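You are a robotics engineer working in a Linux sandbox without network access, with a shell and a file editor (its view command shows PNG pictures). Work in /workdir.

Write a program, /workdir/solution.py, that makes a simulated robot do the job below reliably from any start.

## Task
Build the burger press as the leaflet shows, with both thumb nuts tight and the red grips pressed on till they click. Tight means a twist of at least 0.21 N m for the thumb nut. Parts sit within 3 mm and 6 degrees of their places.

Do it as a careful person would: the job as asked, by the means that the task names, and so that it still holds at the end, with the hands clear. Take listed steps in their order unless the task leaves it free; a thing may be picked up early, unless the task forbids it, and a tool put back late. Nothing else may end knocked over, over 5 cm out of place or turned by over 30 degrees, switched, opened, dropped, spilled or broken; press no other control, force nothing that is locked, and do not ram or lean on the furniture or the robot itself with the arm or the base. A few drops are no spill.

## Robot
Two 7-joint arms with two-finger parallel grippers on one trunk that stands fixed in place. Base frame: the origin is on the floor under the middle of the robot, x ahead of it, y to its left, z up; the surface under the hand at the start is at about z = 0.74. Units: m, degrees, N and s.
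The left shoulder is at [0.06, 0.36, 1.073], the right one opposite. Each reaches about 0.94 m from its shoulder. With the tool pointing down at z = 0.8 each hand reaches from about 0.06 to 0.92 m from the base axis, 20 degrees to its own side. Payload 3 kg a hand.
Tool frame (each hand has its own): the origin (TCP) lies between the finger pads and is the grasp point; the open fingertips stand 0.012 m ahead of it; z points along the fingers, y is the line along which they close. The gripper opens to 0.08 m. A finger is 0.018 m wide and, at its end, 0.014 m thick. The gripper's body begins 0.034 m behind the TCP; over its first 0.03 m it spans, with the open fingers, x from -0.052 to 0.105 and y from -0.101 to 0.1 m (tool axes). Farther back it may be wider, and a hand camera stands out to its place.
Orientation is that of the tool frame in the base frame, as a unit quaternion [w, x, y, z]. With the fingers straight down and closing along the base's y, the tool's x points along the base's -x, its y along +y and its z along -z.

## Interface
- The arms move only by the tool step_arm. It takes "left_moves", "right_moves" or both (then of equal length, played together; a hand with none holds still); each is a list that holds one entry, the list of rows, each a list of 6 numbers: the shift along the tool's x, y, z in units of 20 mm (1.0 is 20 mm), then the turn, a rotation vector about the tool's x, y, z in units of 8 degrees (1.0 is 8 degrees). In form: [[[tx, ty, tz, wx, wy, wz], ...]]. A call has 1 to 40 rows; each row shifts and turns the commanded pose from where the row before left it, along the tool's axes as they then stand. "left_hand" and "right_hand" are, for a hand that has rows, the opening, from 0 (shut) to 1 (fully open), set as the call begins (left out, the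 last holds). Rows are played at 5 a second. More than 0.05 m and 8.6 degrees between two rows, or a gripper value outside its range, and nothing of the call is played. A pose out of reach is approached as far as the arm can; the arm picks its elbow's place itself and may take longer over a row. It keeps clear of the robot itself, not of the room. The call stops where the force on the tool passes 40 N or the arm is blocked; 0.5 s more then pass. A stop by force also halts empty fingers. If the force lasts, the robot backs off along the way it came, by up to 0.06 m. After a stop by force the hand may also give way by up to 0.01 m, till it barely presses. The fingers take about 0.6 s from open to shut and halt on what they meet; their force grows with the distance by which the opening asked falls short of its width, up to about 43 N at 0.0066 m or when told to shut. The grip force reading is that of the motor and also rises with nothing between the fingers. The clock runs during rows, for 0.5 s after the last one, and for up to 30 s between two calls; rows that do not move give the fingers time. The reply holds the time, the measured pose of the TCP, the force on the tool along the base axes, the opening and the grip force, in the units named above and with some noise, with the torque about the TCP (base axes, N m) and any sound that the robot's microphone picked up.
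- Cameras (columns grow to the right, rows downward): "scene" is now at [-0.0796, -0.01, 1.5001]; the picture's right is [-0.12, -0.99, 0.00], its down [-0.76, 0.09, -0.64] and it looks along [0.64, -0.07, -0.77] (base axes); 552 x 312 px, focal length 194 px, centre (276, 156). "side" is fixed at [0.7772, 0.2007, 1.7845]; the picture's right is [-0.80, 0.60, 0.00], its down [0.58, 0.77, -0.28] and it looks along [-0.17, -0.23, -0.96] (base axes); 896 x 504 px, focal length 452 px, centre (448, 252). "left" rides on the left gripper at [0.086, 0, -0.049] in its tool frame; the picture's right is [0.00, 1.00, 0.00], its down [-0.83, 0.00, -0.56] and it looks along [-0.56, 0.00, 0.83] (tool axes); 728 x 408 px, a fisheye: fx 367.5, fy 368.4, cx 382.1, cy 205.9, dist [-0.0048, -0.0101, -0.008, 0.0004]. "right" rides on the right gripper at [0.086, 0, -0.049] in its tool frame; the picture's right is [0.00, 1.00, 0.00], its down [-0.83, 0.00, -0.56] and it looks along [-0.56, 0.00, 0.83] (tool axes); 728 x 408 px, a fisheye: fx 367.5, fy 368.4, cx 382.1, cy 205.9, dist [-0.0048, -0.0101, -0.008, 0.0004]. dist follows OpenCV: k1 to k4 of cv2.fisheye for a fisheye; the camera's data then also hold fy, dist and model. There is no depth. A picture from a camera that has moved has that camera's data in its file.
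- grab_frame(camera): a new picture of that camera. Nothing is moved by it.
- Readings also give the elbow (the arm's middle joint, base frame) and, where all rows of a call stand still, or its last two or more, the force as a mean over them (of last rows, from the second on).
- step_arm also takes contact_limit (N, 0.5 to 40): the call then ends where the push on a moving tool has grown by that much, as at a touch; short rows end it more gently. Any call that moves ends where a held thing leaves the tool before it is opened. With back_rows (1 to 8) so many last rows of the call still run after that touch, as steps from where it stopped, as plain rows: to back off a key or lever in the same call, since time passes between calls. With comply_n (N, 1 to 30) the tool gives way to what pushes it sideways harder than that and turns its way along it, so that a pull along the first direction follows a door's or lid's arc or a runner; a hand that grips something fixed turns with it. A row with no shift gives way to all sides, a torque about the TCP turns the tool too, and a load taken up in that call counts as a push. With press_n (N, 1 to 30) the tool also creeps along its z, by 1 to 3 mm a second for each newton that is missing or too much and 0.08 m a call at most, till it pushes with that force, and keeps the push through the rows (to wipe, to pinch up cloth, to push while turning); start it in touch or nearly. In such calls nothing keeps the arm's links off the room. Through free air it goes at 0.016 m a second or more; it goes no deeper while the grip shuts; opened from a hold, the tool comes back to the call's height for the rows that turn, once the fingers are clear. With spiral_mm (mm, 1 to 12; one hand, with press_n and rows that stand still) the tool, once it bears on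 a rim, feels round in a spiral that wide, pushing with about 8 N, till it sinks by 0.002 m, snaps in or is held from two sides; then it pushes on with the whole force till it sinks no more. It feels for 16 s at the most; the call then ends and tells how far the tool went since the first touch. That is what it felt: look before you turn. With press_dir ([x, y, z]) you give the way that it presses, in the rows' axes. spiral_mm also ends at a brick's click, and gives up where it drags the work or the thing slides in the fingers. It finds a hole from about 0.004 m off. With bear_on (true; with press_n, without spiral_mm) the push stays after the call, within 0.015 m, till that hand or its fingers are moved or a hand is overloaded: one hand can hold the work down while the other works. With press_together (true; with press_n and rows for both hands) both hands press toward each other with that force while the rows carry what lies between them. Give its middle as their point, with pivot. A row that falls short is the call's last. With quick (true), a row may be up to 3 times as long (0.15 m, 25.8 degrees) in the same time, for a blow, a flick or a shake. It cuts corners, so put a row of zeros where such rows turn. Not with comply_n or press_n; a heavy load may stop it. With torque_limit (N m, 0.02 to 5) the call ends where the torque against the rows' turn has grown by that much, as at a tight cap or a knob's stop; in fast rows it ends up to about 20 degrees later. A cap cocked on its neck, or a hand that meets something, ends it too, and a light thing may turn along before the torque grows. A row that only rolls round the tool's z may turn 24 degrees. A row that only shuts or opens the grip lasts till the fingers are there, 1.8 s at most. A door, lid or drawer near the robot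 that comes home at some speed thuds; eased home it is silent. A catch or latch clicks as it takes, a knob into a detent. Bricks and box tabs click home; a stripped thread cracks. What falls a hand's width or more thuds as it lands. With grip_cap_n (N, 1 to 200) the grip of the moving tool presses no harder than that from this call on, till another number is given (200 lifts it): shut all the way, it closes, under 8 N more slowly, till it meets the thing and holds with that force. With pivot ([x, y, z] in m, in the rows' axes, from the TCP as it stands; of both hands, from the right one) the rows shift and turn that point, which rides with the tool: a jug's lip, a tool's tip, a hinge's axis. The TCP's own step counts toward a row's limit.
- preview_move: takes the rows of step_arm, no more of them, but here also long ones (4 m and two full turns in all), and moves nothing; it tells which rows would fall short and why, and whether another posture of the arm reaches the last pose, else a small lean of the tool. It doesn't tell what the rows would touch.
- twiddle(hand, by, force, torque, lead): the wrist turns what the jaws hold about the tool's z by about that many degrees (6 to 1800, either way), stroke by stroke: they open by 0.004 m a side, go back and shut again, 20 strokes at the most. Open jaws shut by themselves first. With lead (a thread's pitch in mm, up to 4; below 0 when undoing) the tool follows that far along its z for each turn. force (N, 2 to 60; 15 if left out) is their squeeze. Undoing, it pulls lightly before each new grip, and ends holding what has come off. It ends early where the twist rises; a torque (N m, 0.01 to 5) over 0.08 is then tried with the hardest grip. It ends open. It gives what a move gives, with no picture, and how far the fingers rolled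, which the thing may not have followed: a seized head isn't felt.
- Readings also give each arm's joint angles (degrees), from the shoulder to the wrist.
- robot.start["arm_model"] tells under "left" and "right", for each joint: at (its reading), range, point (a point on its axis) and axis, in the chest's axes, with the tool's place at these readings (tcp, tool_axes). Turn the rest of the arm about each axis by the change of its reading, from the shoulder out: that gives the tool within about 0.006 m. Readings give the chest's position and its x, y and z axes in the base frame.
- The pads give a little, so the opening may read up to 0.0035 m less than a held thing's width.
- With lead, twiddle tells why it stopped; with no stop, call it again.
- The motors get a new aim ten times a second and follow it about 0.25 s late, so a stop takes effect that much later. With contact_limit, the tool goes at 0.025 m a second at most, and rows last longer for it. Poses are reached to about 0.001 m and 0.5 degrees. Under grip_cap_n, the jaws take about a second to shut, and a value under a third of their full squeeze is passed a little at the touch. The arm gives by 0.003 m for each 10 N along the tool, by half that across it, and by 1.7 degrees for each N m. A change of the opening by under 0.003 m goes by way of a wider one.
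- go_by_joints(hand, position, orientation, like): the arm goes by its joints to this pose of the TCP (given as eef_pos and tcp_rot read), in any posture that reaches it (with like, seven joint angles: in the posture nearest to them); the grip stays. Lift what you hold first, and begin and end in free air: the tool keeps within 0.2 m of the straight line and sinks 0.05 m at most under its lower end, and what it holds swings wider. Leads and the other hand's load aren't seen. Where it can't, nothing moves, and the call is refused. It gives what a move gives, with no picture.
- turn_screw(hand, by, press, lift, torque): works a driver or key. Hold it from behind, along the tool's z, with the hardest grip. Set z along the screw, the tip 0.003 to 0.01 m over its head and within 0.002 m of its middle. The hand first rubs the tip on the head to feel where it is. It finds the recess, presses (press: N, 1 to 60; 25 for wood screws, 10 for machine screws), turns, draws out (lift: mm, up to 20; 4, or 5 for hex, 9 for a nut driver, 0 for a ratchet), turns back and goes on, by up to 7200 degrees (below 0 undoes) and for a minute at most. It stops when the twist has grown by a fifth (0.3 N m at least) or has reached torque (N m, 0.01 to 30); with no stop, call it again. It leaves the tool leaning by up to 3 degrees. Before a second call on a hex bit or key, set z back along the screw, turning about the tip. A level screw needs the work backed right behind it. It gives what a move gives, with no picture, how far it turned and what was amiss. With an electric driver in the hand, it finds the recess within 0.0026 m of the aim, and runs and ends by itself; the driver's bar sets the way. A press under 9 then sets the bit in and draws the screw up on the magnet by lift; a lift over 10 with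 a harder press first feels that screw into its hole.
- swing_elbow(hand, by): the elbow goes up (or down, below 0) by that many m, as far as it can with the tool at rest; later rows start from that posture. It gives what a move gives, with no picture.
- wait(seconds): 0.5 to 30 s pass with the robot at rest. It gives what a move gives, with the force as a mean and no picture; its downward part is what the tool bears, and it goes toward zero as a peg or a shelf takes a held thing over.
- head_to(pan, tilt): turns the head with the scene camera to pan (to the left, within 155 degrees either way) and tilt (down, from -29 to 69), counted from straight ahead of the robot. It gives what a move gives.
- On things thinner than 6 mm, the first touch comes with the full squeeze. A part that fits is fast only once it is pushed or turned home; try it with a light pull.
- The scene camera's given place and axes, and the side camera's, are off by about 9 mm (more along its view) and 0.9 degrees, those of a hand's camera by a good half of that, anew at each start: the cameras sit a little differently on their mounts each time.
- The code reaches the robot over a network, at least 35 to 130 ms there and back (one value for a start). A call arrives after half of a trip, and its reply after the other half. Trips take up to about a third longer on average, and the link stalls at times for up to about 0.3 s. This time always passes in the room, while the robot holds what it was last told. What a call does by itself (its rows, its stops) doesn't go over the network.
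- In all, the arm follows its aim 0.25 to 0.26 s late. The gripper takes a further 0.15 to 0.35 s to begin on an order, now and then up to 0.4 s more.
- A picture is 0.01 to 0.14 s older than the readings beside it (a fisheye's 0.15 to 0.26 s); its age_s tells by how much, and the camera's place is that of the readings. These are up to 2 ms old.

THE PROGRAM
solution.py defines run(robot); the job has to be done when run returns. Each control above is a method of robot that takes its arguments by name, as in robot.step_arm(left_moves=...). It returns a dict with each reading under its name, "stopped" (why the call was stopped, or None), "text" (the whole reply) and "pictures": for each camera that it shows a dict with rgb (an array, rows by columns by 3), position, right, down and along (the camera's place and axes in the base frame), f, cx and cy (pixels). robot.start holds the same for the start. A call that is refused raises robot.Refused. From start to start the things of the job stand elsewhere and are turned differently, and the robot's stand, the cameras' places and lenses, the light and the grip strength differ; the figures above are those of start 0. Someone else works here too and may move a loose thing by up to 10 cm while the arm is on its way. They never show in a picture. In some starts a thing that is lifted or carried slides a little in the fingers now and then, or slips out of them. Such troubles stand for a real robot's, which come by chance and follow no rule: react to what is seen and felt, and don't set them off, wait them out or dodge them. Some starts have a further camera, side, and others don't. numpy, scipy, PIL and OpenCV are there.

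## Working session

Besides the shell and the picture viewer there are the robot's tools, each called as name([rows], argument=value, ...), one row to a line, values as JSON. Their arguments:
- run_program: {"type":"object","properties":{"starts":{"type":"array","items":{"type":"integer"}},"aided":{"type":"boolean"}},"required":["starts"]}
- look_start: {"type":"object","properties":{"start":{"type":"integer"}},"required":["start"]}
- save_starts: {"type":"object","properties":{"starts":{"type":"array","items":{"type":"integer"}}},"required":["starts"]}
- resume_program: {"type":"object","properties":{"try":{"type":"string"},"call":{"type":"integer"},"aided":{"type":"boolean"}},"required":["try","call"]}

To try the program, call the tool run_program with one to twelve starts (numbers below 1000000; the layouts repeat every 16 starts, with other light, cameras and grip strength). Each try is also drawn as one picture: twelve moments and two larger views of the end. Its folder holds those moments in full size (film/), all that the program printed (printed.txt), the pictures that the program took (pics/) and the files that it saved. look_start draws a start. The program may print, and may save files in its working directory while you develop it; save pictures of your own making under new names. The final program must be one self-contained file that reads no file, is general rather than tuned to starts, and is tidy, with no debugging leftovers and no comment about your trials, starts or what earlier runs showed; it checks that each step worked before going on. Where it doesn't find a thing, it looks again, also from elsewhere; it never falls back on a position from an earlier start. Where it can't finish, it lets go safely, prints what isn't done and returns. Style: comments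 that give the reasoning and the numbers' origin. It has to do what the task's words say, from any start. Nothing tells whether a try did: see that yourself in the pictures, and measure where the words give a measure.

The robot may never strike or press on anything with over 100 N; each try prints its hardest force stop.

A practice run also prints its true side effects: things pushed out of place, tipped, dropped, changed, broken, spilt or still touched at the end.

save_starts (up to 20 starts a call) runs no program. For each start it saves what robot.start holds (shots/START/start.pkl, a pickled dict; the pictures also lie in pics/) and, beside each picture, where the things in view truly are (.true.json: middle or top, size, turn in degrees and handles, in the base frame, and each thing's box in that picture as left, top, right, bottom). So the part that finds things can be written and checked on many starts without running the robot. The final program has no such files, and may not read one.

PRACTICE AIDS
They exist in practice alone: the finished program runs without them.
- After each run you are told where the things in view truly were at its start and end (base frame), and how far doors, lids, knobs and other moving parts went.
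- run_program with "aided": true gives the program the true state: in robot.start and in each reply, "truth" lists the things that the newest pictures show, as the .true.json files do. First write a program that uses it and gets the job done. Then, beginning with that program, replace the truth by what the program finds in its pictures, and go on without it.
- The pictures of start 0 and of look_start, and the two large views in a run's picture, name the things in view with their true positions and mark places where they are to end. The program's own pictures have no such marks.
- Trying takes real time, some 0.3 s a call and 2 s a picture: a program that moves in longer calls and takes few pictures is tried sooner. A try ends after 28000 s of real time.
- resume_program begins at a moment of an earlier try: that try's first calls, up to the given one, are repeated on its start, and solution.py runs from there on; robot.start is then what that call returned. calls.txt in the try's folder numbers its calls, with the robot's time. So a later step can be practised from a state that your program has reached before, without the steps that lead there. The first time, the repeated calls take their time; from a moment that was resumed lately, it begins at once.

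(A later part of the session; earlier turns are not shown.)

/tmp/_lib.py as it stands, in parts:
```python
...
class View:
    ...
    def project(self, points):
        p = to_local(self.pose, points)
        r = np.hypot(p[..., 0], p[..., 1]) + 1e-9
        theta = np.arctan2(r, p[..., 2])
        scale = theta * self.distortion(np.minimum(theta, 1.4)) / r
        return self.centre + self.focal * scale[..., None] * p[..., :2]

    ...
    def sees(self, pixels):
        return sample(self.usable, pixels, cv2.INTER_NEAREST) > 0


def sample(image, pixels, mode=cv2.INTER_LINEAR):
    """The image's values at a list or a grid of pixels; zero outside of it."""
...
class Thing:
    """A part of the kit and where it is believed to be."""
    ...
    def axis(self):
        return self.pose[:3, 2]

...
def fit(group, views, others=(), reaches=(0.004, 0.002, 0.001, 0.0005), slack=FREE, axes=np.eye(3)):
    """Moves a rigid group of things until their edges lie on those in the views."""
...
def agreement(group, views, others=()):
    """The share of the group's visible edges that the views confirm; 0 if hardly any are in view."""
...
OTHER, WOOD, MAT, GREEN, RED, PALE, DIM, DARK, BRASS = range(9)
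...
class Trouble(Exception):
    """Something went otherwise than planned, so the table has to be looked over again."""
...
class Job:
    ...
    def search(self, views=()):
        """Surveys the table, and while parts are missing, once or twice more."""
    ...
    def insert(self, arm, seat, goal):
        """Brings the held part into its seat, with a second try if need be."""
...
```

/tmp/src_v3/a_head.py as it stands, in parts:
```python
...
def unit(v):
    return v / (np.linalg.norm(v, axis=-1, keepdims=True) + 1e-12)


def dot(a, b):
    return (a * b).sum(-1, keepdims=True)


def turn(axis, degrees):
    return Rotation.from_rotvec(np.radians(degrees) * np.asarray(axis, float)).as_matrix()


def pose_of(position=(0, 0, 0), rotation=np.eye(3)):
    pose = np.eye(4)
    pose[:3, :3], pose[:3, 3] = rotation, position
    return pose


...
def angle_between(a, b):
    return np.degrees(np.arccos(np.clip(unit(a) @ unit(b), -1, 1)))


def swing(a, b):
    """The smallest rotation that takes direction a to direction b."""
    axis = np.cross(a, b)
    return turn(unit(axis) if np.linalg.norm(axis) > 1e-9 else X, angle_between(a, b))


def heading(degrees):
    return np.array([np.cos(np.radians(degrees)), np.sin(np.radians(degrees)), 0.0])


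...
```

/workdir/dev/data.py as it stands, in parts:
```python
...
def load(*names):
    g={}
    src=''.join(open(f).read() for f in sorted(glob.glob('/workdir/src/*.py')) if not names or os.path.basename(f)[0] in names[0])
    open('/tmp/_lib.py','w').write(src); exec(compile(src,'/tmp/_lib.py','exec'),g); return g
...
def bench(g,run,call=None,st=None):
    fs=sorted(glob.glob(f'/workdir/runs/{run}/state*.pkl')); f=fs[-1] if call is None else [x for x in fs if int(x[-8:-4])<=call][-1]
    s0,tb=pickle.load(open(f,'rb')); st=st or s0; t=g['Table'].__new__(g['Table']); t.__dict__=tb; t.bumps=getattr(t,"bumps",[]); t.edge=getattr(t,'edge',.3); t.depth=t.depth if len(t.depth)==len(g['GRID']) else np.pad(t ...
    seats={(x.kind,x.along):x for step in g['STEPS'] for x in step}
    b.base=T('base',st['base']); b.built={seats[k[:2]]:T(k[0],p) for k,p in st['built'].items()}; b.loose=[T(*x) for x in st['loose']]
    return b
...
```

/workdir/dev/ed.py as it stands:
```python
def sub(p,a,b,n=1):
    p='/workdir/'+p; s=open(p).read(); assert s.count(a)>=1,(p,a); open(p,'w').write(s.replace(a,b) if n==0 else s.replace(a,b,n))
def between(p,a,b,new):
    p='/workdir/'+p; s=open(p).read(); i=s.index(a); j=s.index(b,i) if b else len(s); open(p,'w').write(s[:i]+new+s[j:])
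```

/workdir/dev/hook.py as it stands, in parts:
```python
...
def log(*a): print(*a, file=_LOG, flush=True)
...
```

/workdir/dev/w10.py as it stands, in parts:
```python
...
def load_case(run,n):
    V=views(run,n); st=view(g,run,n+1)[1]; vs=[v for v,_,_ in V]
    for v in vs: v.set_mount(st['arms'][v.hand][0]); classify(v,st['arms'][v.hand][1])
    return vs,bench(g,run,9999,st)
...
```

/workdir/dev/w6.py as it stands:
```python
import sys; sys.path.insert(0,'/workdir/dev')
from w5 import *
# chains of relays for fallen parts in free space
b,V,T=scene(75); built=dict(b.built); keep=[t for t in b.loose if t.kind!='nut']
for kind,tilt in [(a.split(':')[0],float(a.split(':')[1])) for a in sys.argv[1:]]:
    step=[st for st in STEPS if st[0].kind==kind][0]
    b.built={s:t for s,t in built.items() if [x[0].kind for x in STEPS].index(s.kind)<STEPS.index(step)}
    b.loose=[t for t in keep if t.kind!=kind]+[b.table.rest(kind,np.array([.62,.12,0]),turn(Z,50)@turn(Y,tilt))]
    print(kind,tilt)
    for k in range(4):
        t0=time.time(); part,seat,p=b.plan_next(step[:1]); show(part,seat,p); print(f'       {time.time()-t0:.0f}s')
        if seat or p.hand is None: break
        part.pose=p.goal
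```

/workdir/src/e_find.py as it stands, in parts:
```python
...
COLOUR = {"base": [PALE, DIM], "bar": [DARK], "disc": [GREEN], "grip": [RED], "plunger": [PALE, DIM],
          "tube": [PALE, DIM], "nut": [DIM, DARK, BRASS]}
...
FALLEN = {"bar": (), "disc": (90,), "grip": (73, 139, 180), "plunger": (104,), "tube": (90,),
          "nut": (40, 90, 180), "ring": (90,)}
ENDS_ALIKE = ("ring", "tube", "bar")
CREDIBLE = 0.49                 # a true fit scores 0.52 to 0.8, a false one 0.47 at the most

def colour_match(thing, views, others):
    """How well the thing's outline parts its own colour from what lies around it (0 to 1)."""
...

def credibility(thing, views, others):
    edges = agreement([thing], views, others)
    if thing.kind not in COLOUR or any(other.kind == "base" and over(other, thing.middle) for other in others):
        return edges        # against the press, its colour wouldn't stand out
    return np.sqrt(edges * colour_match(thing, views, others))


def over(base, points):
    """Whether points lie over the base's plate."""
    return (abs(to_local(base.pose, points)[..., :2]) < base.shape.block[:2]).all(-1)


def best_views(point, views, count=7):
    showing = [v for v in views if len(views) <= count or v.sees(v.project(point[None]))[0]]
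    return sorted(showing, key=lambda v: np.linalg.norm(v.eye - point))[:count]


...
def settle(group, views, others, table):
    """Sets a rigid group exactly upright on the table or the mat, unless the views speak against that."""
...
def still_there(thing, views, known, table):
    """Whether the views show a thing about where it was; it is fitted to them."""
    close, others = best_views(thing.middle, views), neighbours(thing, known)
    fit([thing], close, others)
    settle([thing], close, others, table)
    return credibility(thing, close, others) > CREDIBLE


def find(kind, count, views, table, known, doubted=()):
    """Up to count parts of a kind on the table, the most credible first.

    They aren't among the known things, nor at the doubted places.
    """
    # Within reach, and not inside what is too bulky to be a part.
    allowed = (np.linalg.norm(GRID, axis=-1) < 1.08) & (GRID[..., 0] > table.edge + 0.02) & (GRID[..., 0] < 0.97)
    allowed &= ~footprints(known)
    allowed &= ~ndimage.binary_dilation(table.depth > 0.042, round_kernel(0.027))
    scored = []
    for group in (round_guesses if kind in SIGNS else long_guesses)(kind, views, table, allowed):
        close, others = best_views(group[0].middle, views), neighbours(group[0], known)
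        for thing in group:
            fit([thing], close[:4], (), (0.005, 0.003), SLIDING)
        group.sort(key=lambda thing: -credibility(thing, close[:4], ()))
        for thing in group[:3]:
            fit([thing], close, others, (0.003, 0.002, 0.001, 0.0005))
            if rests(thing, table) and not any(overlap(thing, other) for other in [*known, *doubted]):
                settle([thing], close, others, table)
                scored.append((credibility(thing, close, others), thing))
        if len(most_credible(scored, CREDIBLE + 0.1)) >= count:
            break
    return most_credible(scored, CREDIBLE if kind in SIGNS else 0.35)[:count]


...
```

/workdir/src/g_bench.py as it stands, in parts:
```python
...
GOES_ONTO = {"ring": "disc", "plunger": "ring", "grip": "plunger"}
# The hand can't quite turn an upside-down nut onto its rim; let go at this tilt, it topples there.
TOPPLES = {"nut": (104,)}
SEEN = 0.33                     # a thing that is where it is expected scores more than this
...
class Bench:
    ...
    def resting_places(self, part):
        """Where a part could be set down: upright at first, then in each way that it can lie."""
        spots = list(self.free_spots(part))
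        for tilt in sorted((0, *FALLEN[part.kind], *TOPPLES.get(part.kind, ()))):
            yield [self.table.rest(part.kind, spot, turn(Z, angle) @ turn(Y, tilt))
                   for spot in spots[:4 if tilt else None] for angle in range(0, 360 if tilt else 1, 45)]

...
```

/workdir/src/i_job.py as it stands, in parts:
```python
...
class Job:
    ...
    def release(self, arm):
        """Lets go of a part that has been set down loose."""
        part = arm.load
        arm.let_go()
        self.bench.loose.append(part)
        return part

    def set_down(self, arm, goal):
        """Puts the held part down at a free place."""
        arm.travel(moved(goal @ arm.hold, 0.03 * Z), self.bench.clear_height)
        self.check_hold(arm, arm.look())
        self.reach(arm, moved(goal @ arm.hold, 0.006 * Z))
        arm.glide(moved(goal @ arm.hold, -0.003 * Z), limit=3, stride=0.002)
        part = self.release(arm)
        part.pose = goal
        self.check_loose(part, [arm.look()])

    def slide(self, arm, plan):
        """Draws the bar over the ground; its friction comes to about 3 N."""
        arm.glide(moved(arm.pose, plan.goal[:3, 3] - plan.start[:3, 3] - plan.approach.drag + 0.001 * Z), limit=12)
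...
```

```bash
cd /workdir; export OMP_NUM_THREADS=1 OPENBLAS_NUM_THREADS=1; rm -rf /tmp/src_v4; cp -r src /tmp/src_v4
python3 - <<'E'
import sys; sys.path.insert(0,'dev')
from ed import *
sub('src/e_find.py','''def credibility(thing, views, others):
    edges = agreement([thing], views, others)
    if thing.kind not in COLOUR or any(other.kind == "base" and over(other, thing.middle) for other in others):
        return edges        # against the press, its colour wouldn't stand out
    return np.sqrt(edges * colour_match(thing, views, others))
''','''def socket_darkness(feet, axes, views):
    """For grips with these feet and axes: how much darker the socket looks than its rim (log ratio)."""
    first = unit(np.cross(axes, (0.6, 0.8, 0.01)))
    ring = np.stack([first * c + np.cross(axes, first) * s for c, s, _ in map(heading, range(0, 360, 40))], 1)
    total, count = 0, 0.5       # a lone view counts for less
    for view in views:
        pixels = view.project(feet[:, None] + np.hstack([0.003 * ring, 0.0095 * ring]))
        shows = (dot(axes, unit(feet - view.eye))[:, 0] > 0.3) & view.sees(pixels).all(1)
        socket, rim = np.median(np.log(sample(view.rgb, pixels)[..., 0] + 10.0).reshape(-1, 2, 9), 2).T
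        red = (sample(view.classes, pixels[:, 9:], cv2.INTER_NEAREST) == RED).mean(1)
        total, count = total + shows * (rim - socket) * red, count + shows
    return total / count


def face_socket(grip, views, others):
    """A grip's outline is much the same either way up, so it is turned to where its socket shows."""
    axes = np.array([turn(heading(angle), tilt) @ Z for tilt in range(90, 181, 10) for angle in range(0, 360, 10)])
    head = grip.pose[:3, 3] + 0.0205 * grip.axis
    axes, feet = np.tile(axes, (3, 1)), np.vstack([head - length * axes for length in (0.013, 0.0205, 0.028)])
    best = np.argmax(socket_darkness(feet, axes, views))
    trial = Thing("grip", pose_of(head - 0.0205 * axes[best], swing(Z, axes[best])))
    fit([trial], views, others)
    if socket_darkness(trial.pose[None, :3, 3], trial.axis[None], views)[0] > SOCKET:
        grip.pose = trial.pose


def refit(thing, views, others):
    fit([thing], views, others, (0.003, 0.002, 0.001, 0.0005))
    if thing.kind == "grip":
        face_socket(thing, views, others)


def credibility(thing, views, others):
    edges = agreement([thing], views, others)
    if thing.kind == "grip" and thing.axis[2] < -0.4:
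        edges *= min(socket_darkness(thing.pose[None, :3, 3], thing.axis[None], views)[0].clip(0) / SOCKET, 1.6)
    if thing.kind not in COLOUR or any(other.kind == "base" and over(other, thing.middle) for other in others):
        return edges        # against the press, its colour wouldn't stand out
    return np.sqrt(edges * colour_match(thing, views, others))
''')
sub('src/e_find.py','''CREDIBLE = 0.49 ''','''SOCKET = 0.35                   # a grip's socket is darker than its rim by 0.5 to 1; a mere shadow by up to 0.25
CREDIBLE = 0.49 ''')
sub('src/e_find.py','''    fit([thing], close, others)
    settle([thing], close, others, table)
    return''','''    refit(thing, close, others)
    settle([thing], close, others, table)
    return''')
sub('src/e_find.py','''            fit([thing], close, others, (0.003, 0.002, 0.001, 0.0005))
            if rests''','''            refit(thing, close, others)
            if rests''')
sub('src/e_stray.py','''        fit([thing], close, others, (0.003, 0.002, 0.001, 0.0005))
        corners''','''        refit(thing, close, others)
        corners''')
E
sed -n 1,81p src/a_head.py | grep -n -A6 "def swing\|def dot\|def heading"
cat > dev/w14.py <<'E'
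import sys; sys.path.insert(0,'/workdir/dev')
from w10 import *
part=int(sys.argv[1]); last=None
for run,n,x,R in pickle.load(open(f'/tmp/gripfits{part}.pkl','rb')):
    if x['tilt']<5 and int(run[-2:])%3: continue
    if last!=(run,n): vs,b=load_case(run,n); last=(run,n)
    c=np.array(x['centre']); close=best_views(c,vs)
    known=[t for t in b.things if t.kind!='grip' or t in b.built.values()]
    t0=time.time(); F=find('grip',3-sum(t.kind=='grip' for t in known),vs,b.table,known); dt=time.time()-t0
    t=min(F,key=lambda t:np.linalg.norm(t.middle-c)) if F else None
    sd=lambda t: socket_darkness(t.pose[None,:3,3],t.axis[None],close)[0]
    # from each wrong start
    ok=0; worst=0
    for _,pose,sc in sorted(R,key=lambda r:-r[2][2])[:6]:
        u=Thing('grip',pose); refit(u,close,()); ok+=abs(angle_between(u.axis,Z)-x['tilt'])<8
    print(run[-2:],n,'tilt %3.0f'%x['tilt'],'found',len(F),'%3.0f %.1fmm cr %.2f sd %.2f'%(angle_between(t.axis,Z),1000*np.linalg.norm(t.middle-c),credibility(t,close,()),sd(t)) if t else None,'refit',ok,'%.0fs'%dt,flush=True)
E
time (python3 dev/w14.py 0 > /tmp/o0 2>&1 & python3 dev/w14.py 1 > /tmp/o1 2>&1; wait); cat /tmp/o0 /tmp/o1 | sort -k4 -n
```

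```text
29:def dot(a, b):
30-    return (a * b).sum(-1, keepdims=True)
31-
32-
33-def turn(axis, degrees):
34-    return Rotation.from_rotvec(np.radians(degrees) * np.asarray(axis, float)).as_matrix()
35-
--
63:def swing(a, b):
64-    """The smallest rotation that takes direction a to direction b."""
65-    axis = np.cross(a, b)
66-    return turn(unit(axis) if np.linalg.norm(axis) > 1e-9 else X, angle_between(a, b))
67-
68-
69:def heading(degrees):
70-    return np.array([np.cos(np.radians(degrees)), np.sin(np.radians(degrees)), 0.0])
71-
72-
73-def distance(a, b):
74-    return float(np.linalg.norm(a[:3, 3] - b[:3, 3]))
75-
66 14 tilt   0 found 3   0 0.2mm cr 0.78 sd 0.00 refit 6 2s
69 14 tilt   0 found 3   0 0.8mm cr 0.84 sd 0.00 refit 5 2s
72 14 tilt   0 found 3   0 0.2mm cr 0.83 sd 0.00 refit 5 2s
75 14 tilt   0 found 3   0 0.2mm cr 0.80 sd 0.00 refit 4 2s
78 14 tilt   0 found 3   0 0.9mm cr 0.75 sd 0.00 refit 6 2s
90 14 tilt   0 found 3   0 0.4mm cr 0.87 sd 0.00 refit 6 2s
93 14 tilt   0 found 3   0 0.2mm cr 0.84 sd 0.00 refit 6 2s
96 14 tilt   0 found 3   0 0.3mm cr 0.83 sd 0.00 refit 5 2s
67 14 tilt  72 found 3  71 0.4mm cr 0.61 sd 0.00 refit 3 2s
83 14 tilt  72 found 3  71 1.1mm cr 0.62 sd 0.00 refit 3 2s
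65 14 tilt  73 found 3  72 0.7mm cr 0.64 sd 0.00 refit 4 2s
81 14 tilt  73 found 3  73 0.6mm cr 0.68 sd 0.00 refit 5 2s
89 245 tilt  73 found 1  73 0.5mm cr 0.63 sd 0.00 refit 2 1s
91 286 tilt  73 found 2  70 0.9mm cr 0.66 sd 0.00 refit 2 2s
91 408 tilt  73 found 1  73 0.1mm cr 0.79 sd 0.00 refit 3 1s
66 174 tilt  77 found 1  60 3.1mm cr 0.67 sd 0.00 refit 2 1s
72 14 tilt 139 found 3 143 2.5mm cr 0.81 sd 0.57 refit 5 2s
88 14 tilt 139 found 3 139 0.2mm cr 0.82 sd 0.67 refit 5 2s
88 203 tilt 180 found 1 180 0.5mm cr 0.95 sd 0.99 refit 4 1s
88 222 tilt 180 found 1 179 0.9mm cr 0.95 sd 0.98 refit 3 1s
88 260 tilt 180 found 1 179 0.3mm cr 0.92 sd 1.04 refit 1 1s
88 298 tilt 180 found 1 179 1.0mm cr 0.94 sd 0.94 refit 1 1s
88 317 tilt 180 found 1 179 0.4mm cr 0.91 sd 1.02 refit 1 1s
88 335 tilt 180 found 1 179 0.3mm cr 0.86 sd 0.84 refit 4 1s
89 199 tilt 180 found 3 179 0.4mm cr 0.82 sd 0.90 refit 4 2s
89 229 tilt 180 found 1 180 0.3mm cr 0.78 sd 0.85 refit 6 1s
91 150 tilt 180 found 3 179 0.5mm cr 0.68 sd 0.57 refit 3 2s
91 172 tilt 180 found 2 178 0.5mm cr 0.94 sd 0.74 refit 2 1s
91 192 tilt 180 found 2 179 0.4mm cr 0.78 sd 0.88 refit 4 2s
91 227 tilt 180 found 2 179 1.0mm cr 0.82 sd 0.84 refit 6 2s
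91 245 tilt 180 found 2 180 0.3mm cr 0.84 sd 0.92 refit 6 2s
91 268 tilt 180 found 2 179 0.3mm cr 0.79 sd 0.77 refit 3 2s
91 268 tilt 180 found 2 179 0.5mm cr 0.93 sd 1.01 refit 4 2s
91 312 tilt 180 found 1 180 0.2mm cr 0.95 sd 1.07 refit 3 1s
91 331 tilt 180 found 1 178 0.5mm cr 0.95 sd 1.05 refit 1 1s
91 370 tilt 180 found 1 180 0.1mm cr 0.94 sd 0.80 refit 6 1s
real	0m45.741s
user	1m24.447s
sys	0m0.644s
```

```bash
cd /workdir; export OMP_NUM_THREADS=1 OPENBLAS_NUM_THREADS=1
python3 - <<'E'
import sys; sys.path.insert(0,'dev')
from ed import *
between('src/e_find.py','def face_socket','def refit','''def face_socket(grip, views, others):
    """A grip's outline is much the same either way up, so it is turned to where its socket shows."""
    axes = np.array([turn(heading(angle), tilt) @ Z for tilt in range(90, 181, 10) for angle in range(0, 360, 10)])
    # The fit has got either its middle right, or that of its head, 20.5 mm from its foot.
    for height in (0.016, 0.0205):
        feet = grip.pose[:3, 3] + height * (grip.axis - axes)
        darkness = socket_darkness(feet, axes, views)
        if darkness.max() > 0.7 * SOCKET:
            trial = Thing("grip", pose_of(feet[darkness.argmax()], swing(Z, axes[darkness.argmax()])))
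            fit([trial], views, others)
            if credibility(trial, views, others) > credibility(grip, views, others):
                grip.pose = trial.pose


''')
sub('src/g_bench.py','''# The hand can't quite turn an upside-down nut onto its rim; let go at this tilt, it topples there.
TOPPLES = {"nut": (104,)}''','''# The tilts at which a part may be laid down.  The hand can't always turn an upside-down nut or
# grip all the way onto its side; let go at a tilt near that, it topples there.
LAID = FALLEN | {"nut": (40, 90, 104), "grip": (73, 88, 98)}''')
sub('src/g_bench.py','''sorted((0, *FALLEN[part.kind], *TOPPLES.get(part.kind, ())))''','''(0, *LAID[part.kind])''')
sub('src/i_job.py','''        part = self.release(arm)
        part.pose = goal
''','''        part = self.release(arm)
        part.pose = goal
        if goal[2, 2] < 0.9:
            self.bench.loose.remove(part)
            raise Trouble(f"the {part.kind} may have rolled since it was laid down")
''')
E
python3 --version
time (python3 dev/w14.py 0 > /tmp/o0 2>&1 & python3 dev/w14.py 1 > /tmp/o1 2>&1; wait); cat /tmp/o0 /tmp/o1 | sort -k4 -n | awk '{printf "%s/%s t%s>%s %s r%s | ", $1,$2,$4,$7,$8,$14}'; echo; python3 dev/w6.py grip:180 grip:139 nut:180 2>&1 | tail -30
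```

```text
Python 3.13.15
66/14 t0>0 0.2mm r6 | 69/14 t0>0 0.8mm r5 | 72/14 t0>0 0.2mm r5 | 75/14 t0>0 0.2mm r4 | 78/14 t0>0 0.9mm r6 | 90/14 t0>0 0.4mm r6 | 93/14 t0>0 0.2mm r6 | 96/14 t0>0 0.3mm r5 | 67/14 t72>71 0.4mm r3 | 83/14 t72>71 1.1mm r3 | 65/14 t73>72 0.7mm r4 | 81/14 t73>73 0.6mm r5 | 89/245 t73>73 0.5mm r2 | 91/286 t73>70 0.9mm r2 | 91/408 t73>73 0.1mm r3 | 66/174 t77>60 3.1mm r2 | 72/14 t139>140 0.7mm r6 | 88/14 t139>139 0.2mm r6 | 88/203 t180>180 0.5mm r6 | 88/222 t180>179 0.9mm r6 | 88/260 t180>179 0.3mm r6 | 88/298 t180>179 1.0mm r6 | 88/317 t180>180 0.4mm r6 | 88/335 t180>179 0.3mm r6 | 89/199 t180>179 0.4mm r6 | 89/229 t180>180 0.3mm r6 | 91/150 t180>179 0.5mm r6 | 91/172 t180>178 0.5mm r6 | 91/192 t180>179 0.4mm r6 | 91/227 t180>179 0.2mm r6 | 91/245 t180>180 0.4mm r6 | 91/268 t180>179 0.3mm r6 | 91/268 t180>179 0.5mm r6 | 91/312 t180>180 0.2mm r6 | 91/331 t180>178 0.4mm r6 | 91/370 t180>180 0.1mm r6 | 
grip 180.0
    PLAN grip [62.  12.  76.6] tilt 180 RELAY right cost 17.7 tooltilt 28 pitch 152 at [ 2.3  0.  15.6] goal [58.1 14.6 77.1] tilt 98
       15s
    PLAN grip [59.7 14.6 76.9] tilt 98 RELAY left cost 7.2 tooltilt 10 pitch -88 at [ 0.  0. 20.] goal [59.7 16.1 76.2] tilt 73
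       9s
    PLAN grip [59.7 14.6 76.7] tilt 73 -0.078 left cost 5.4 tooltilt 33 pitch -40 at [ 0.  0. 25.] goal [ 45.4 -16.9  85.4] tilt 3
       1s
grip 139.0
    PLAN grip [62.  12.  76.9] tilt 139 RELAY left cost 10.3 tooltilt 43 pitch -96 at [-5.   0.  19.5] goal [59.7 16.1 76.2] tilt 73
       9s
    PLAN grip [59.7 14.6 76.7] tilt 73 -0.078 left cost 5.4 tooltilt 33 pitch -40 at [ 0.  0. 25.] goal [ 45.4 -16.9  85.4] tilt 3
       1s
nut 180.0
    PLAN nut [62.  12.  75.9] tilt 180 RELAY left cost 19.8 tooltilt 28 pitch 152 at [2.3 0.  0.6] goal [60.6 14.6 77. ] tilt 104
       38s
    PLAN nut [59.7 14.6 76.7] tilt 104 RELAY right cost 7.8 tooltilt 40 pitch -64 at [-8.1  0.  15.9] goal [ 67.2 -22.6  75.6] tilt 40
       24s
    PLAN nut [ 67.2 -22.   76.3] tilt 40 -0.125 right cost 2.9 tooltilt 16 pitch -24 at [ 0.  0. 19.] goal [ 41.9 -20.   85. ] tilt 3
       1s
real	0m48.640s
user	1m35.587s
sys	0m0.553s
```

```bash
cd /workdir; cat dev/sum.sh dev/lg.sh; sed -n 1,200p dev/hook.py | cut -c1-220
```

```text
#!/bin/bash
# short summary of logs: dev/sum.sh runs/013*
for d in "$@"; do python3 - $d <<'PY'
import sys,re
L=open(sys.argv[1]+'/log.txt').read().split('\n'); o=[]; n=0
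for l in L:
    m=re.match(r' #(\d+)',l)
    if m: n=m[1]
    if l.startswith('PLAN'):
        p=l.split(); o.append(' '+p[3][:2]+('~' if 'RELAY' in l else ''))
    elif 'LOWER' in l:
        p=l.split(); o.append((p[4] if int(p[4])>4 else '')+('' if p[2]=='True' else 'F'))
    elif l.startswith('TROUBLE'): o.append(f' <#{n} {l[8:]}>')
    elif 'SLID' in l: o.append('s')
    elif l.startswith('STOCK') and '{}' not in l: o.append(' '+re.search('{.*}',l)[0])
    elif l.startswith('TIGHTEN'): o.append(' T')
    elif l.startswith('Traceback'): o.append(' CRASH '+L[-4][:200])
print(sys.argv[1][5:],''.join(o))
PY
done
#!/bin/bash
# lg.sh run from to : log lines between two call numbers, shortened
awk -v a=$2 -v b=$3 '/^ #/{n=substr($1,2)+0} n>=a&&n<=b' /workdir/runs/$1/log.txt | sed -E "s/stopped in row ([0-9]+) \((left|right) hand\): the force on the tool changed.*/TOUCH\1/; s/; the commanded pose is now the measured one//; s/ j \[[^]]*\]//; s/contact_limit/cl/; s/[{}',:]//g; s/ [0-9]+\.[0-9] ([lr]) / \1 /; s/\b0\./\./g; s/ +/ /g" | awk '/^ miss/{printf " M%s",substr($0,6);next}{printf "\n%s",$0}END{print ""}' | cut -c1-${4:-190}


# ======== DEV HOOK
import pickle, time, os, sys, traceback
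np.set_printoptions(suppress=True, linewidth=250, precision=4)
_LOG = open('log.txt', 'w'); _N = [0]; _V = [0]; _JOB = []
def log(*a): print(*a, file=_LOG, flush=True)
def r1(x, k=1000): return np.round(np.asarray(x) * k, 1).tolist()
class _Robot:
    def __init__(s, r): s.r = r; s.start = r.start; s.Refused = r.Refused; s.truth = r.start.get('truth')
    def __getattr__(s, name):
        def f(**a):
            _N[0] += 1
            if name == 'twiddle' and DEV.get('skip'): raise _Skip()
            L = getattr(s.r, name)(**a)
            s.truth = L.get('truth', s.truth)
            if name not in ('grab_frame', 'wait'):
                hs = [h for h in HANDS if h + '_moves' in a or a.get('hand') == h]; h = hs[0]
                extra = [l[:150] for l in L['text'].split('\n') if not l.startswith(('time_s', 'left_', 'right_', 'chest', 'head', 'stops so far', 'truth')) and 'joints allow' not in l]
                ex = ' | '.join(extra).replace('the force on the tool changed by as much as was asked; the commanded pose now lies on the row\'s line, as far along as t', 'TOUCH')
                log(f' #{_N[0]} {L["time_s"]} {h[0]}', len(a[h + '_moves'][0]) if name == 'step_arm' else name, {k: (round(v, 2) if isinstance(v, float) else v) for k, v in a.items() if 'moves' not in k and k not in ('pr
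                    L[h + '_eef_pos'], 'F', L[h + '_ft_force'], 'w', L[h + '_grip_width'], 'j', [round(x) for x in L[h + '_joint angles'][3:]], ex[:260])
            return L
        return f
class _Skip(Exception): pass
def _wrap(cls, name, fn):
    old = getattr(cls, name)
    setattr(cls, name, lambda s, *a, **k: fn(old, s, *a, **k))
def _truth(job, t):
    T = job.arms['left'].robot.truth
    if not T: return ''
    K = {'press base':'base','mould disc':'disc','mould ring':'ring','plunger':'plunger','bridge bar':'bar','spacer tube':'tube','palm grip':'grip','thumb nut':'nut'}
    c = [x for x in T if K.get(x['name']) == t.kind]
    if not c: return ''
    x = min(c, key=lambda x: np.linalg.norm(t.middle - x['centre'])); return f"ERR {r1(t.middle - x['centre'])} tilt {angle_between(t.axis, Z):.1f}/{x['tilt']}"
def _state(job):
    b = job.bench
    return dict(base=b.base.pose if b.base else None, built={tuple(s): t.pose for s, t in b.built.items()}, loose=[(t.kind, t.pose) for t in b.loose],
                arms={h: (a.mount, a.wood, a.load.kind if a.load else None, a.hold) for h, a in job.arms.items()}, tight=[tuple(s) for s in b.fast], doubted=[(t.kind, t.pose) for t in b.doubted], surveys=job.surveys)
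def _look(old, s, **k):
    v = old(s, **k); _V[0] += 1; v.n = _V[0]
    d = {x: y for x, y in v.__dict__.items() if x not in ('rgb', 'usable', 'classes')}; d['png'] = cv2.imencode('.png', v.rgb)[1]
    pickle.dump((d, _state(_JOB[0]) if _JOB[0].bench.table else None, s.robot.truth), open(f'v{v.n:03d}.pkl', 'wb'))
    return v
_wrap(Arm, 'look', _look)
def _glide(old, s, goal, *a, **k):
    r = old(s, goal, *a, **k); log('    miss', r1(s.pose[:3, 3] - goal[:3, 3]), r1(turn_between(goal, s.pose), 1)); return r
_wrap(Arm, 'glide', _glide)
def _loose(old, s, part, views):
    m = part.middle
    try: old(s, part, views)
    finally: log(f'  LOOSE v{views[-1].n}', part.kind, 'moved', r1(part.middle - m), f'cred {credibility(part, views[-1:], neighbours(part, s.bench.things)):.2f}', _truth(s, part))
_wrap(Job, 'check_loose', _loose)
def _hold(old, s, arm, view):
    h = arm.hold; e = Thing(arm.load.kind, np.linalg.inv(h)); r = old(s, arm, view); n = Thing(e.kind, np.linalg.inv(arm.hold))
    log(f'  HOLD v{view.n}', e.kind, 'SLID' if r else '', 'foot by', r1(n.pose[:3, 3] - e.pose[:3, 3]), r1(turn_between(e.pose, n.pose), 1), f'agr {agreement([arm.load], [view]):.2f}', _truth(s, arm.load)); return r
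_wrap(Job, 'check_hold', _hold)
def _aim(old, s, arm, seat, spin):
    g = old(s, arm, seat, spin); log('  AIM off seat', r1(g[:3, 3] - s.bench.seat_pose(seat, seat.let_go)[:3, 3])); return g
_wrap(Job, 'aim', _aim)
_lo = Job.lower
def _lower(arm, seat, goal):
    n = _N[0]; r = _lo(arm, seat, goal); log('  LOWER', seat.kind, r, 'calls', _N[0] - n + 3, 'off', r1(arm.load.pose[:3, 3] - goal[:3, 3])); return r
Job.lower = staticmethod(_lower)
def _roll(old, s, d, pace):
    r = old(s, d, pace); log(f'  TWIST {r:.2f} grip', s.reading[s.hand + '_grasp_force']); return r
_wrap(Arm, 'roll', _roll)
def _seated(old, s, seat, views):
    r = old(s, seat, views); t = Thing(seat.kind, s.seat_pose(seat, seat.rest + .6 * PERCH.get(seat.kind, 0))); c = best_views(t.middle, views); o = [x for x in neighbours(t, s.things) if x is not s.built.get(seat)]
    fit([t], c, o, (0.003, 0.002, 0.001, 0.0005), (0.005, 0.005, 0.005, 5, 5, 5))
    if len(views) < 5 or (r is None) == (seat in s.built): log(f'  SEATED v{views[-1].n}', seat.kind, seat.along, r is not None, r1(to_local(s.seat_pose(seat, seat.rest), t.pose[:3, 3])), f'agr {agreement([t], c, o):.2f}
    return r
_wrap(Bench, 'seated', _seated)
def _follow(old, s, views, hiding=(), guesses=()):
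    p = s.base.pose; r = old(s, views, hiding, guesses)
    log(f'  {"BASE" if len(views) > 1 else "PRESS"} v{views[-1].n}', r, 'moved', r1(s.base.pose[:3, 3] - p[:3, 3]), r1(turn_between(p, s.base.pose), 1), f'agr {agreement(s.press, best_views(s.base.middle, views), [*s.loo
_wrap(Bench, 'follow_press', _follow)
_LASTV = [None]
def _look2(old, s, **k): _LASTV[0] = old(s, **k); return _LASTV[0]
_wrap(Arm, 'look', _look2)
def _next(old, s, seats):
    pickle.dump((_state(_JOB[0]), s.table.__dict__), open(f'state{_N[0]:04d}.pkl', 'wb'))
    t0 = time.time(); part, seat, p = old(s, seats)
    log(f'PLAN call {_N[0]}', part.kind, r1(part.middle, 100), seat.along if seat else 'RELAY', p.hand, f'cost {p.cost:.1f} {time.time() - t0:.1f}s', '' if p.hand is None else
        f'tilt {angle_between(-(p.start @ p.hold)[:3, 2], Z):.0f} pitch {np.degrees(np.arctan2(-p.hold[0, 2], -p.hold[2, 2])):.0f} at {r1(p.hold[:3, 3])} open {p.approach.opening:.3f} drag {np.linalg.norm(p.approach.drag
    return part, seat, p
_wrap(Bench, 'plan_next', _next)
def _stock(old, s, views):
    t0 = time.time(); old(s, views); log(f'STOCK v{views[-1].n} missing', s.missing(), f'{time.time() - t0:.0f}s', ' '.join(f'{t.kind[:2]}{t.middle[0]*100:.0f},{t.middle[1]*100:.0f}' + (f'/{angle_between(t.axis, Z):.0f}'
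_wrap(Bench, 'take_stock', _stock)
def _fasten(old, s, seat):
    log(f'TIGHTEN call {_N[0]}'); pickle.dump((_state(s), s.bench.table.__dict__), open(f'state{_N[0]:04d}.pkl', 'wb'))
    if DEV.get('skip') and seat.kind == 'nut': s.bench.fast.add(seat)
    else: old(s, seat)
_wrap(Job, 'fasten', _fasten)
_ti = Trouble.__init__
def _tinit(s, m): log('TROUBLE', m); _ti(s, m)
Trouble.__init__ = _tinit
def _init(old, s, robot): old(s, robot); _JOB.append(s)
_wrap(Job, '__init__', _init)
def _first(old, s):
    if not DEV.get('state'): return old(s)
    st, tb = pickle.load(open(DEV['state'], 'rb')); t = Table.__new__(Table); t.__dict__ = tb; b = s.bench; b.table = t; _N[0] = int(DEV['state'][-8:-4])
    seats = {(x.kind, x.along): x for step in STEPS for x in step}
    b.base = Thing('base', st['base']); b.built = {seats[k[:2]]: Thing(k[0], p) for k, p in st['built'].items()}; b.loose = [Thing(*x) for x in st['loose']]
    for h, a in s.arms.items(): a.mount, a.wood = st['arms'][h][:2]
    b.handled = set(KIT); t.edge = getattr(t, 'edge', .3); t.depth = np.pad(t.depth, ((len(GRID) - len(t.depth), 0), (0, 0)), 'edge'); b.fast = {seats[k[:2]] for k in st['tight']}; b.doubted = [Thing(*x) for x in st.get(
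_wrap(Job, 'first_survey', _first)
class _Stop(Exception): pass
_TR = [0]
def _empty(old, s):
    _TR[0] += 1
    if _TR[0] > DEV.get('troubles', 99): raise _Stop()
    old(s)
_wrap(Job, 'empty_hands', _empty)
def _adv(old, s, seats):
    if seats[0].kind == DEV.get('until'): raise _Stop()
    return old(s, seats)
_wrap(Job, 'advance', _adv)
import random
_START = int(os.getcwd().split('start')[-1]) if 'start' in os.getcwd().split('/')[-1] else 0
_RND = random.Random(_START * 7 + 1); _DROP = [None]; _ND = collections.Counter()
def _pick(old, s, arm, part, plan):
    old(s, arm, part, plan); d = DEV.get('drop')
    if d:
        kinds = d[_START % len(d)].split(); _DROP[0] = None
        if part.kind in kinds and _ND[part.kind] < DEV.get('most', 4) and _RND.random() < DEV.get('p', .7): _DROP[0] = _RND.choice(DEV.get('phases', (1, 1, 1, 2, 3))); _ND[part.kind] += 1
_wrap(Job, 'pick', _pick)
def _fol(old, s, poses, **k):
    if s.load and _DROP[0] is not None:
        across = np.linalg.norm((poses[-1][:3, 3] - s.pose[:3, 3])[:2]) > .02; ph = _DROP[0]
        if ph == 0 or (ph in (1, 3) and across) or (ph == 2 and 'contact_limit' in k):
            _DROP[0] = None; n = len(poses); i = 0 if ph == 2 else _RND.randrange(n) if ph != 1 else max(n - _RND.choice((1, 2, 3, 4)), 0); kind = s.load.kind
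            s.load = None
            if i: old(s, poses[:i], **k)
            s.step(rows_of(s.pose, line(s.pose, poses[i]) + poses[i + 1:i + 3]), s.opening + .008); s.call('wait', seconds=2); s.set_fingers(0)
            raise Trouble(f'the {kind} DROPPED phase {ph} row {i}/{n}')
    return old(s, poses, **k)
_wrap(Arm, 'follow', _fol)
def _search(old, s, views=()):
    old(s, views); T = s.arms['left'].robot.truth
    if s.bench.missing() and DEV.get('drop'): log('LOST', s.bench.missing()); raise _Stop()
_wrap(Job, 'search', _search)
_run = run
def run(robot):
    try: _run(_Robot(robot))
    except _Stop: print('dev stop')
    except Exception: log(traceback.format_exc()); print(traceback.format_exc()[-400:])
    log('END')
```

```bash
cd /workdir; cat src/h_arm.py
```

```text
# ---------------------------------------------------------------- moving an arm

ROW_SHIFT, ROW_TURN = 0.045, 8      # just under the most that a row may do
TOUCH = 6                           # newtons: well above the readings' noise, and too little to shift the base


class Trouble(Exception):
    """Something went otherwise than planned, so the table has to be looked over again."""


def backed(tool, length):
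    return moved(tool, -length * tool[:3, 2])


def aside(hand, tool, side):
    """A pose 0.07 m to one side of this one, or as near to that side as the arm reaches."""
    way = side * 0.07 * unit(tool[:3, 1] * [1, 1, 0])
    poses = [moved(tool, turn(Z, angle) @ way) for angle in (0, 30, -30, 60, -60, 90, -90, 180)]
    return next((pose for pose in poses if np.isfinite(strain(hand, pose))), tool)


def line(start, goal, stride=ROW_SHIFT):
    """Poses, a row apart, on the straight way to a goal."""
    twist, shift = turn_between(start, goal), goal[:3, 3] - start[:3, 3]
    count = int(max(np.linalg.norm(shift) / stride, np.linalg.norm(twist) / ROW_TURN)) + 1
    return [pose_of(start[:3, 3] + share * shift, start[:3, :3] @ turn(twist, share))
            for share in np.arange(1, count + 1) / count]


def arc(hand, start, goal, count=0):
    """Poses on the straight way to a goal, turning the way round that the last joint allows."""
    ends = []
    for pose in (start, goal):
        lean = swing(-Z, pose[:3, 2])
        flat = lean.T @ pose[:3, :3] @ DOWN
        ends.append(np.r_[pose[:3, 3], np.degrees([*Rotation.from_matrix(lean).as_rotvec(), np.arctan2(flat[1, 0], flat[0, 0])])])
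    ways = []
    for laps in (0, -1, 1):
        change = ends[1] - ends[0] + np.eye(7)[6] * 360 * laps
        rows = max(np.linalg.norm(change[:3]) / ROW_SHIFT, (np.linalg.norm(change[3:6]) + abs(change[6])) / ROW_TURN)
        steps = ends[0] + np.outer(np.linspace(0, 1, max(int(rows) + 1, count) + 1), change)
        way = np.array([pose_of(step[:3], turn(step[3:6], 1) @ turn(Z, step[6]) @ DOWN) for step in steps])
        ways.append((abs(posture(hand, way)[4]).max() + 0.01 * abs(change[6]), list(way[1:])))
    return min(ways, key=lambda entry: entry[0])[1]


def rows_of(start, poses):
    return [[*(to_local(a, b[:3, 3]) / 0.02).tolist(), *(turn_between(a, b) / 8).tolist()]
            for a, b in zip([start] + poses, poses)]


class Arm:
    """One arm with its camera, and the part that it holds."""

    def __init__(self, robot, hand, reading):
        self.robot, self.hand, self.reading = robot, hand, reading      # the arms share the reading
        self.mount, self.wood = np.zeros(6), None
        # The part, where it came from, the tool's pose in its frame, and the fingers' opening on it.
        self.load, self.source, self.hold, self.held_at = None, None, None, 0

    @property
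    def pose(self):
        w, x, y, z = self.reading[self.hand + "_tcp_rot"]
        return pose_of(self.reading[self.hand + "_eef_pos"], Rotation.from_quat([x, y, z, w]).as_matrix())

    @property
    def opening(self):
        return self.reading[self.hand + "_grip_width"]

    def call(self, control, **arguments):
        """Uses one of the robot's controls; tells why it stopped, if it did."""
        try:
            self.reading.update(getattr(self.robot, control)(**arguments))
        except self.robot.Refused as refusal:
            raise Trouble(f"{control} was refused ({refusal})") from None
        if self.load:
            self.load.pose = self.pose @ np.linalg.inv(self.hold)
            if self.opening < self.held_at - 0.004 or "left the tool" in self.reading["text"]:
                self.reading.update(self.robot.wait(seconds=2))     # for the fingers and the part to come to rest
                kind, self.held_at = self.load.kind, self.opening
                if self.opening < 0.003:
                    self.load = None
                raise Trouble(f"the {kind} slipped")
        return self.reading["stopped"]

    def step(self, rows, opening=None, **options):
        if opening is not None:
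            options[self.hand + "_hand"] = float(min(opening / 0.08, 1))
        return self.call("step_arm", **{self.hand + "_moves": [rows]}, **options)

    def follow(self, poses, **options):
        """Goes through these poses, counting from where the tool truly is."""
        while poses:
            poses = line(self.pose, poses[0]) + poses[1:]
            if self.step(rows_of(self.pose, poses[:40]), **options):
                return self.reading["stopped"]
            poses = poses[40:]
        return None

    def glide(self, goal, limit=TOUCH, stride=0.005):
        """Goes slowly straight to a goal; tells whether it touched something on the way."""
        return bool(self.follow(line(self.pose, goal, stride), contact_limit=limit))

    def lifted(self, tool, clear):
        """A tool pose raised, if need be, until the hand and its load are above the clear height."""
        points = [to_world(tool, hand_corners(0.08).reshape(-1, 3)), [posture(self.hand, tool)[0] - 0.08 * Z]]
        if self.load:
            points.append(to_world(tool @ np.linalg.inv(self.hold), self.load.shape.corners))
        return moved(tool, Z * max(clear - np.vstack(points)[:, 2].min(), 0))

    def rise(self, clear):
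        goal = self.lifted(self.pose, clear)
        if distance(self.pose, goal) > 0.003 and self.follow(line(self.pose, goal, 0.015)):
            raise Trouble(f"the {self.hand} hand was held up as it rose")

    def raise_elbow(self):
        """The elbow wanders as the arm moves; hanging to one side, it would shorten the reach."""
        shoulder = SHOULDER[self.hand]
        sideways = unit(np.cross(Z, posture(self.hand, self.pose)[0] - shoulder))
        if abs((self.reading[self.hand + "_elbow"] - shoulder) @ sideways) > 0.09:
            self.call("swing_elbow", hand=self.hand, by=0.25)

    def travel(self, goal, clear, opening=None):
        """Rises over everything and goes across, to above a goal."""
        self.rise(clear)
        for _ in range(2):
            way = [self.pose] + [self.lifted(tool, clear) for tool in arc(self.hand, self.pose, self.lifted(goal, clear))]
            if self.follow([tool for a, b in zip(way, way[1:]) for tool in line(a, b)], opening=opening):
                raise Trouble(f"the {self.hand} arm was stopped on its way")
            self.raise_elbow()
            if distance(self.pose, way[-1]) < 0.015 and np.linalg.norm(turn_between(self.pose, way[-1])) < 4:
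                return
        raise Trouble(f"the {self.hand} arm fell short")

    def set_fingers(self, opening):
        self.step([[0] * 6] * 2, opening)

    def roll(self, degrees, pace):
        """Turns about the fingers, by about pace degrees a row; gives the twist that opposes it."""
        count = int(abs(degrees) / pace) + 1
        self.step([[0, 0, 0, 0, 0, float(degrees / count / 8)]] * count)
        return -self.pose[:3, 2] @ self.reading[self.hand + "_torque"]

    def let_go(self):
        """Opens a little and draws back along the fingers, so that they brush nothing."""
        self.load = None
        self.set_fingers(self.opening + 2 * PLAYS[-1] + 0.001)
        self.follow(line(self.pose, backed(self.pose, 0.045), 0.01))

    def look(self, settled=False):
        if not settled:
            self.call("wait", seconds=0.5)      # a picture is up to 0.26 s older than the readings
        view = View(self.robot.grab_frame(camera=self.hand)["pictures"][self.hand], self.reading, self.hand, self.mount)
        if self.wood is not None:
            classify(view, self.wood)
        return view
```

```bash
cd /workdir; bash dev/sum.sh runs/024_start98 runs/024_start94 | cut -c1-1500; for s in 98 94; do echo == $s; awk '/^ #/{n=$1} /BASE|PRESS/{print n,$0}' runs/024_start$s/log.txt | python3 -c "
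import sys,re
for l in sys.stdin:
    m=re.search(r'moved \[(.*?)\] \[(.*?)\]',l); a=eval(m[1]); b=eval(m[2])
    if max(map(abs,a))>2.5 or max(map(abs,b))>1.5: print(l.strip()[:150])
"; done
```

```text
024_start98  di di di ri <#120 the ring DROPPED phase 1 row 5/9> ri <#159 the ring DROPPED phase 1 row 5/6> ri ri pl <#257 the plunger DROPPED phase 1 row 8/12> pl <#294 the plunger DROPPED phase 1 row 3/7> pl pl pl~ pl tu tu~ tu ba9 nu <#552 the nut DROPPED phase 1 row 3/6> nu7 <#605 the nut hasn't stayed in its place> nu~ <#646 the nut DROPPED phase 1 row 20/23> nu nu~ nu T T gr gr gr
024_start94  di di5 di ri ri ri <#173 the ring slipped> ri pl pl pl <#294 the plunger DROPPED phase 1 row 11/13> pl~ pl <#349 the plunger slipped> pl tu tu ba7 nu <#501 the nut DROPPED phase 3 row 3/5> nu~ <#541 the nut DROPPED phase 2 row 0/29> nu nu T T gr gr gr
== 98
#670   BASE v204 True moved [-7.0, -51.1, -0.0] [-0.0, 0.0, 3.5] agr 0.56 ERR [0.5, 0.1, 0.5] tilt 0.0/0
== 94
#567   BASE v171 True moved [-7.5, -2.9, 0.0] [-0.0, 0.0, 2.3] agr 0.54 ERR [-0.3, 0.6, 0.5] tilt 0.0/0
#593   BASE v177 True moved [0.4, -0.3, 0.9] [-5.6, 2.2, -0.1] agr 0.59 ERR [-0.9, -0.6, 1.0] tilt 6.0/6
#608   PRESS v180 True moved [-3.4, -0.1, -0.0] [-0.1, -0.3, 2.8] agr 0.61 ERR [-4.3, -1.0, 1.0] tilt 6.0/6
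#623   BASE v183 True moved [4.5, 0.9, -1.2] [-0.5, 0.3, -1.8] agr 0.56 ERR [-1.4, -0.2, -0.2] tilt 6.6/6
```

```bash
cd /workdir; bash dev/lg.sh 024_start98 604 672 170 | grep -v "^ #.* r 1[0-9] \|left_hand 1 right_hand 1" | head -70; echo; bash dev/lg.sh 024_start94 528 545 170 | head -40
```

```text
 #604 r 4 [.6864 -.3433 .9151] F [-1.4 .0 -.3] w .0403 
 #605 r swing_elbow by .25 [.6863 -.3431 .915] F [.4 -.2 -.1] w .0403 right hand out of reach approached as far as the arm can row 1
 BASE v174 True moved [.0 .2 -.0] [.0 -.0 .0] agr .51 ERR [.1 .8 .5] tilt .0/0
 SEATED v174 nut -.125 False [.6 1.3 5.4] agr .32 
TROUBLE the nut hasnt stayed in its place
 #608 l 1 [.419 .5003 1.081] F [-.1 .2 .9] w .0798 
 #610 r swing_elbow by .25 [.4222 -.5216 1.0817] F [.5 -.4 -.5] w .0403 right hand out of reach approached as far as the arm can row 1
 BASE v188 True moved [.3 -.6 .0] [.0 -.0 .1] agr .58 ERR [.5 .2 .5] tilt .0/0
STOCK v188 missing 27s ba64-27 gr85-57 gr52-44 gr77-67 nu88-29 nu64-40/178
PLAN call 632 nut [63.9 -39.5 86.0] RELAY right cost 14.9 34.1s tilt 58 pitch 120 at [.0 .0 12.0] open .051 drag .000 goal [46.5 -14.2 75.6]
 #633 r 20 right_hand .64 [.6444 -.4364 .9754] F [.5 .1 -.4] w .0509 
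 #634 r swing_elbow by .25 [.6445 -.4357 .976] F [-.1 .5 -.5] w .0509 right hand out of reach approached as far as the arm can row 1
 LOOSE v189 nut moved [-.8 -.3 -.1] cred .69 
 LOOSE v190 nut moved [.0 -.2 .0] cred .65 
 #641 r 2 right_hand .0 [.6378 -.3955 .8569] F [1.6 -.4 -1.3] w .0313 
 #642 r 9 [.6373 -.396 .9781] F [-.4 -.6 .4] w .0303 
 #643 r 20 [.4814 -.1694 .9258] F [-.5 .1 -.5] w .0302 
 #644 r 3 right_hand .48 [.4583 -.1353 .9143] F [-.2 .3 .1] w .0383 heard thud
 #646 r 2 right_hand .0 [.4586 -.1352 .9145] F [.5 -.9 -.5] w .0 
TROUBLE the nut DROPPED phase 1 row 20/23
 #647 l 1 [.4198 .5003 1.0791] F [-.6 .3 .2] w .0798 
 BASE v204 False moved [.0 .0 .0] [.0 .0 .0] agr .11 ERR [7.5 51.2 .5] tilt .0/0
 BASE v204 True moved [-7.0 -51.1 -.0] [-.0 .0 3.5] agr .56 ERR [.5 .1 .5] tilt .0/0
STOCK v204 missing 11s ba63-32 gr85-57 gr52-44 gr77-67 nu88-29 nu56-22/88
PLAN call 670 nut [87.9 -29.0 74.9] .125 right cost 6.9 1.9s tilt 16 pitch -16 at [.0 .0 19.0] open .039 drag .000 goal [62.4 -19.6 85.9]
 #672 r 22 cl 6 [.8665 -.2905 .8042] F [-.9 .3 .1] w .039  M [.8 1.1 -2.9] [-.2 -.3 .0]
 LOOSE v205 nut moved [.7 .7 -.0] cred .47 


 #530 r 10 cl 6 [.5021 -.0511 .7839] F [.5 .7 -.1] w .0507  M [-.6 .7 .1] [-.3 .1 .0]
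 LOOSE v156 nut moved [.0 .1 -.1] cred .75 
 #533 r 2 right_hand .0 [.5021 -.0512 .7837] F [.1 1.1 .9] w .0305 
 #534 r 10 [.502 -.0513 .9232] F [.5 .1 -.7] w .0305 
 #535 r 18 [.5569 .0884 .9208] F [.4 .4 -.6] w .0307 
 #536 r swing_elbow by .25 [.5576 .0892 .9205] F [.5 -.7 .4] w .0307 right hand out of reach approached as far as the arm can row 1
 HOLD v157 nut foot by [-.4 .3 -.0] [.0 .0 .0] agr .71 
 #539 r 3 right_hand .48 [.5579 .089 .9056] F [.3 -.3 -.4] w .0384 
 #541 r 2 right_hand .0 [.5581 .0888 .9058] F [-.4 -.5 .5] w .0 
TROUBLE the nut DROPPED phase 2 row 0/29
 #542 l 1 [.4203 .4995 1.0807] F [-.3 .4 -.1] w .0799 
 #543 r 1 [.5577 .0883 .9206] F [.0 .1 -.7] w .0 
 #544 r 15 [.4192 -.5196 1.08] F [.1 .5 -.3] w .0 
 #545 r swing_elbow by .25 [.4196 -.5194 1.0802] F [-.9 -.3 -.1] w .0 right hand out of reach approached as far as the arm can row 1
```

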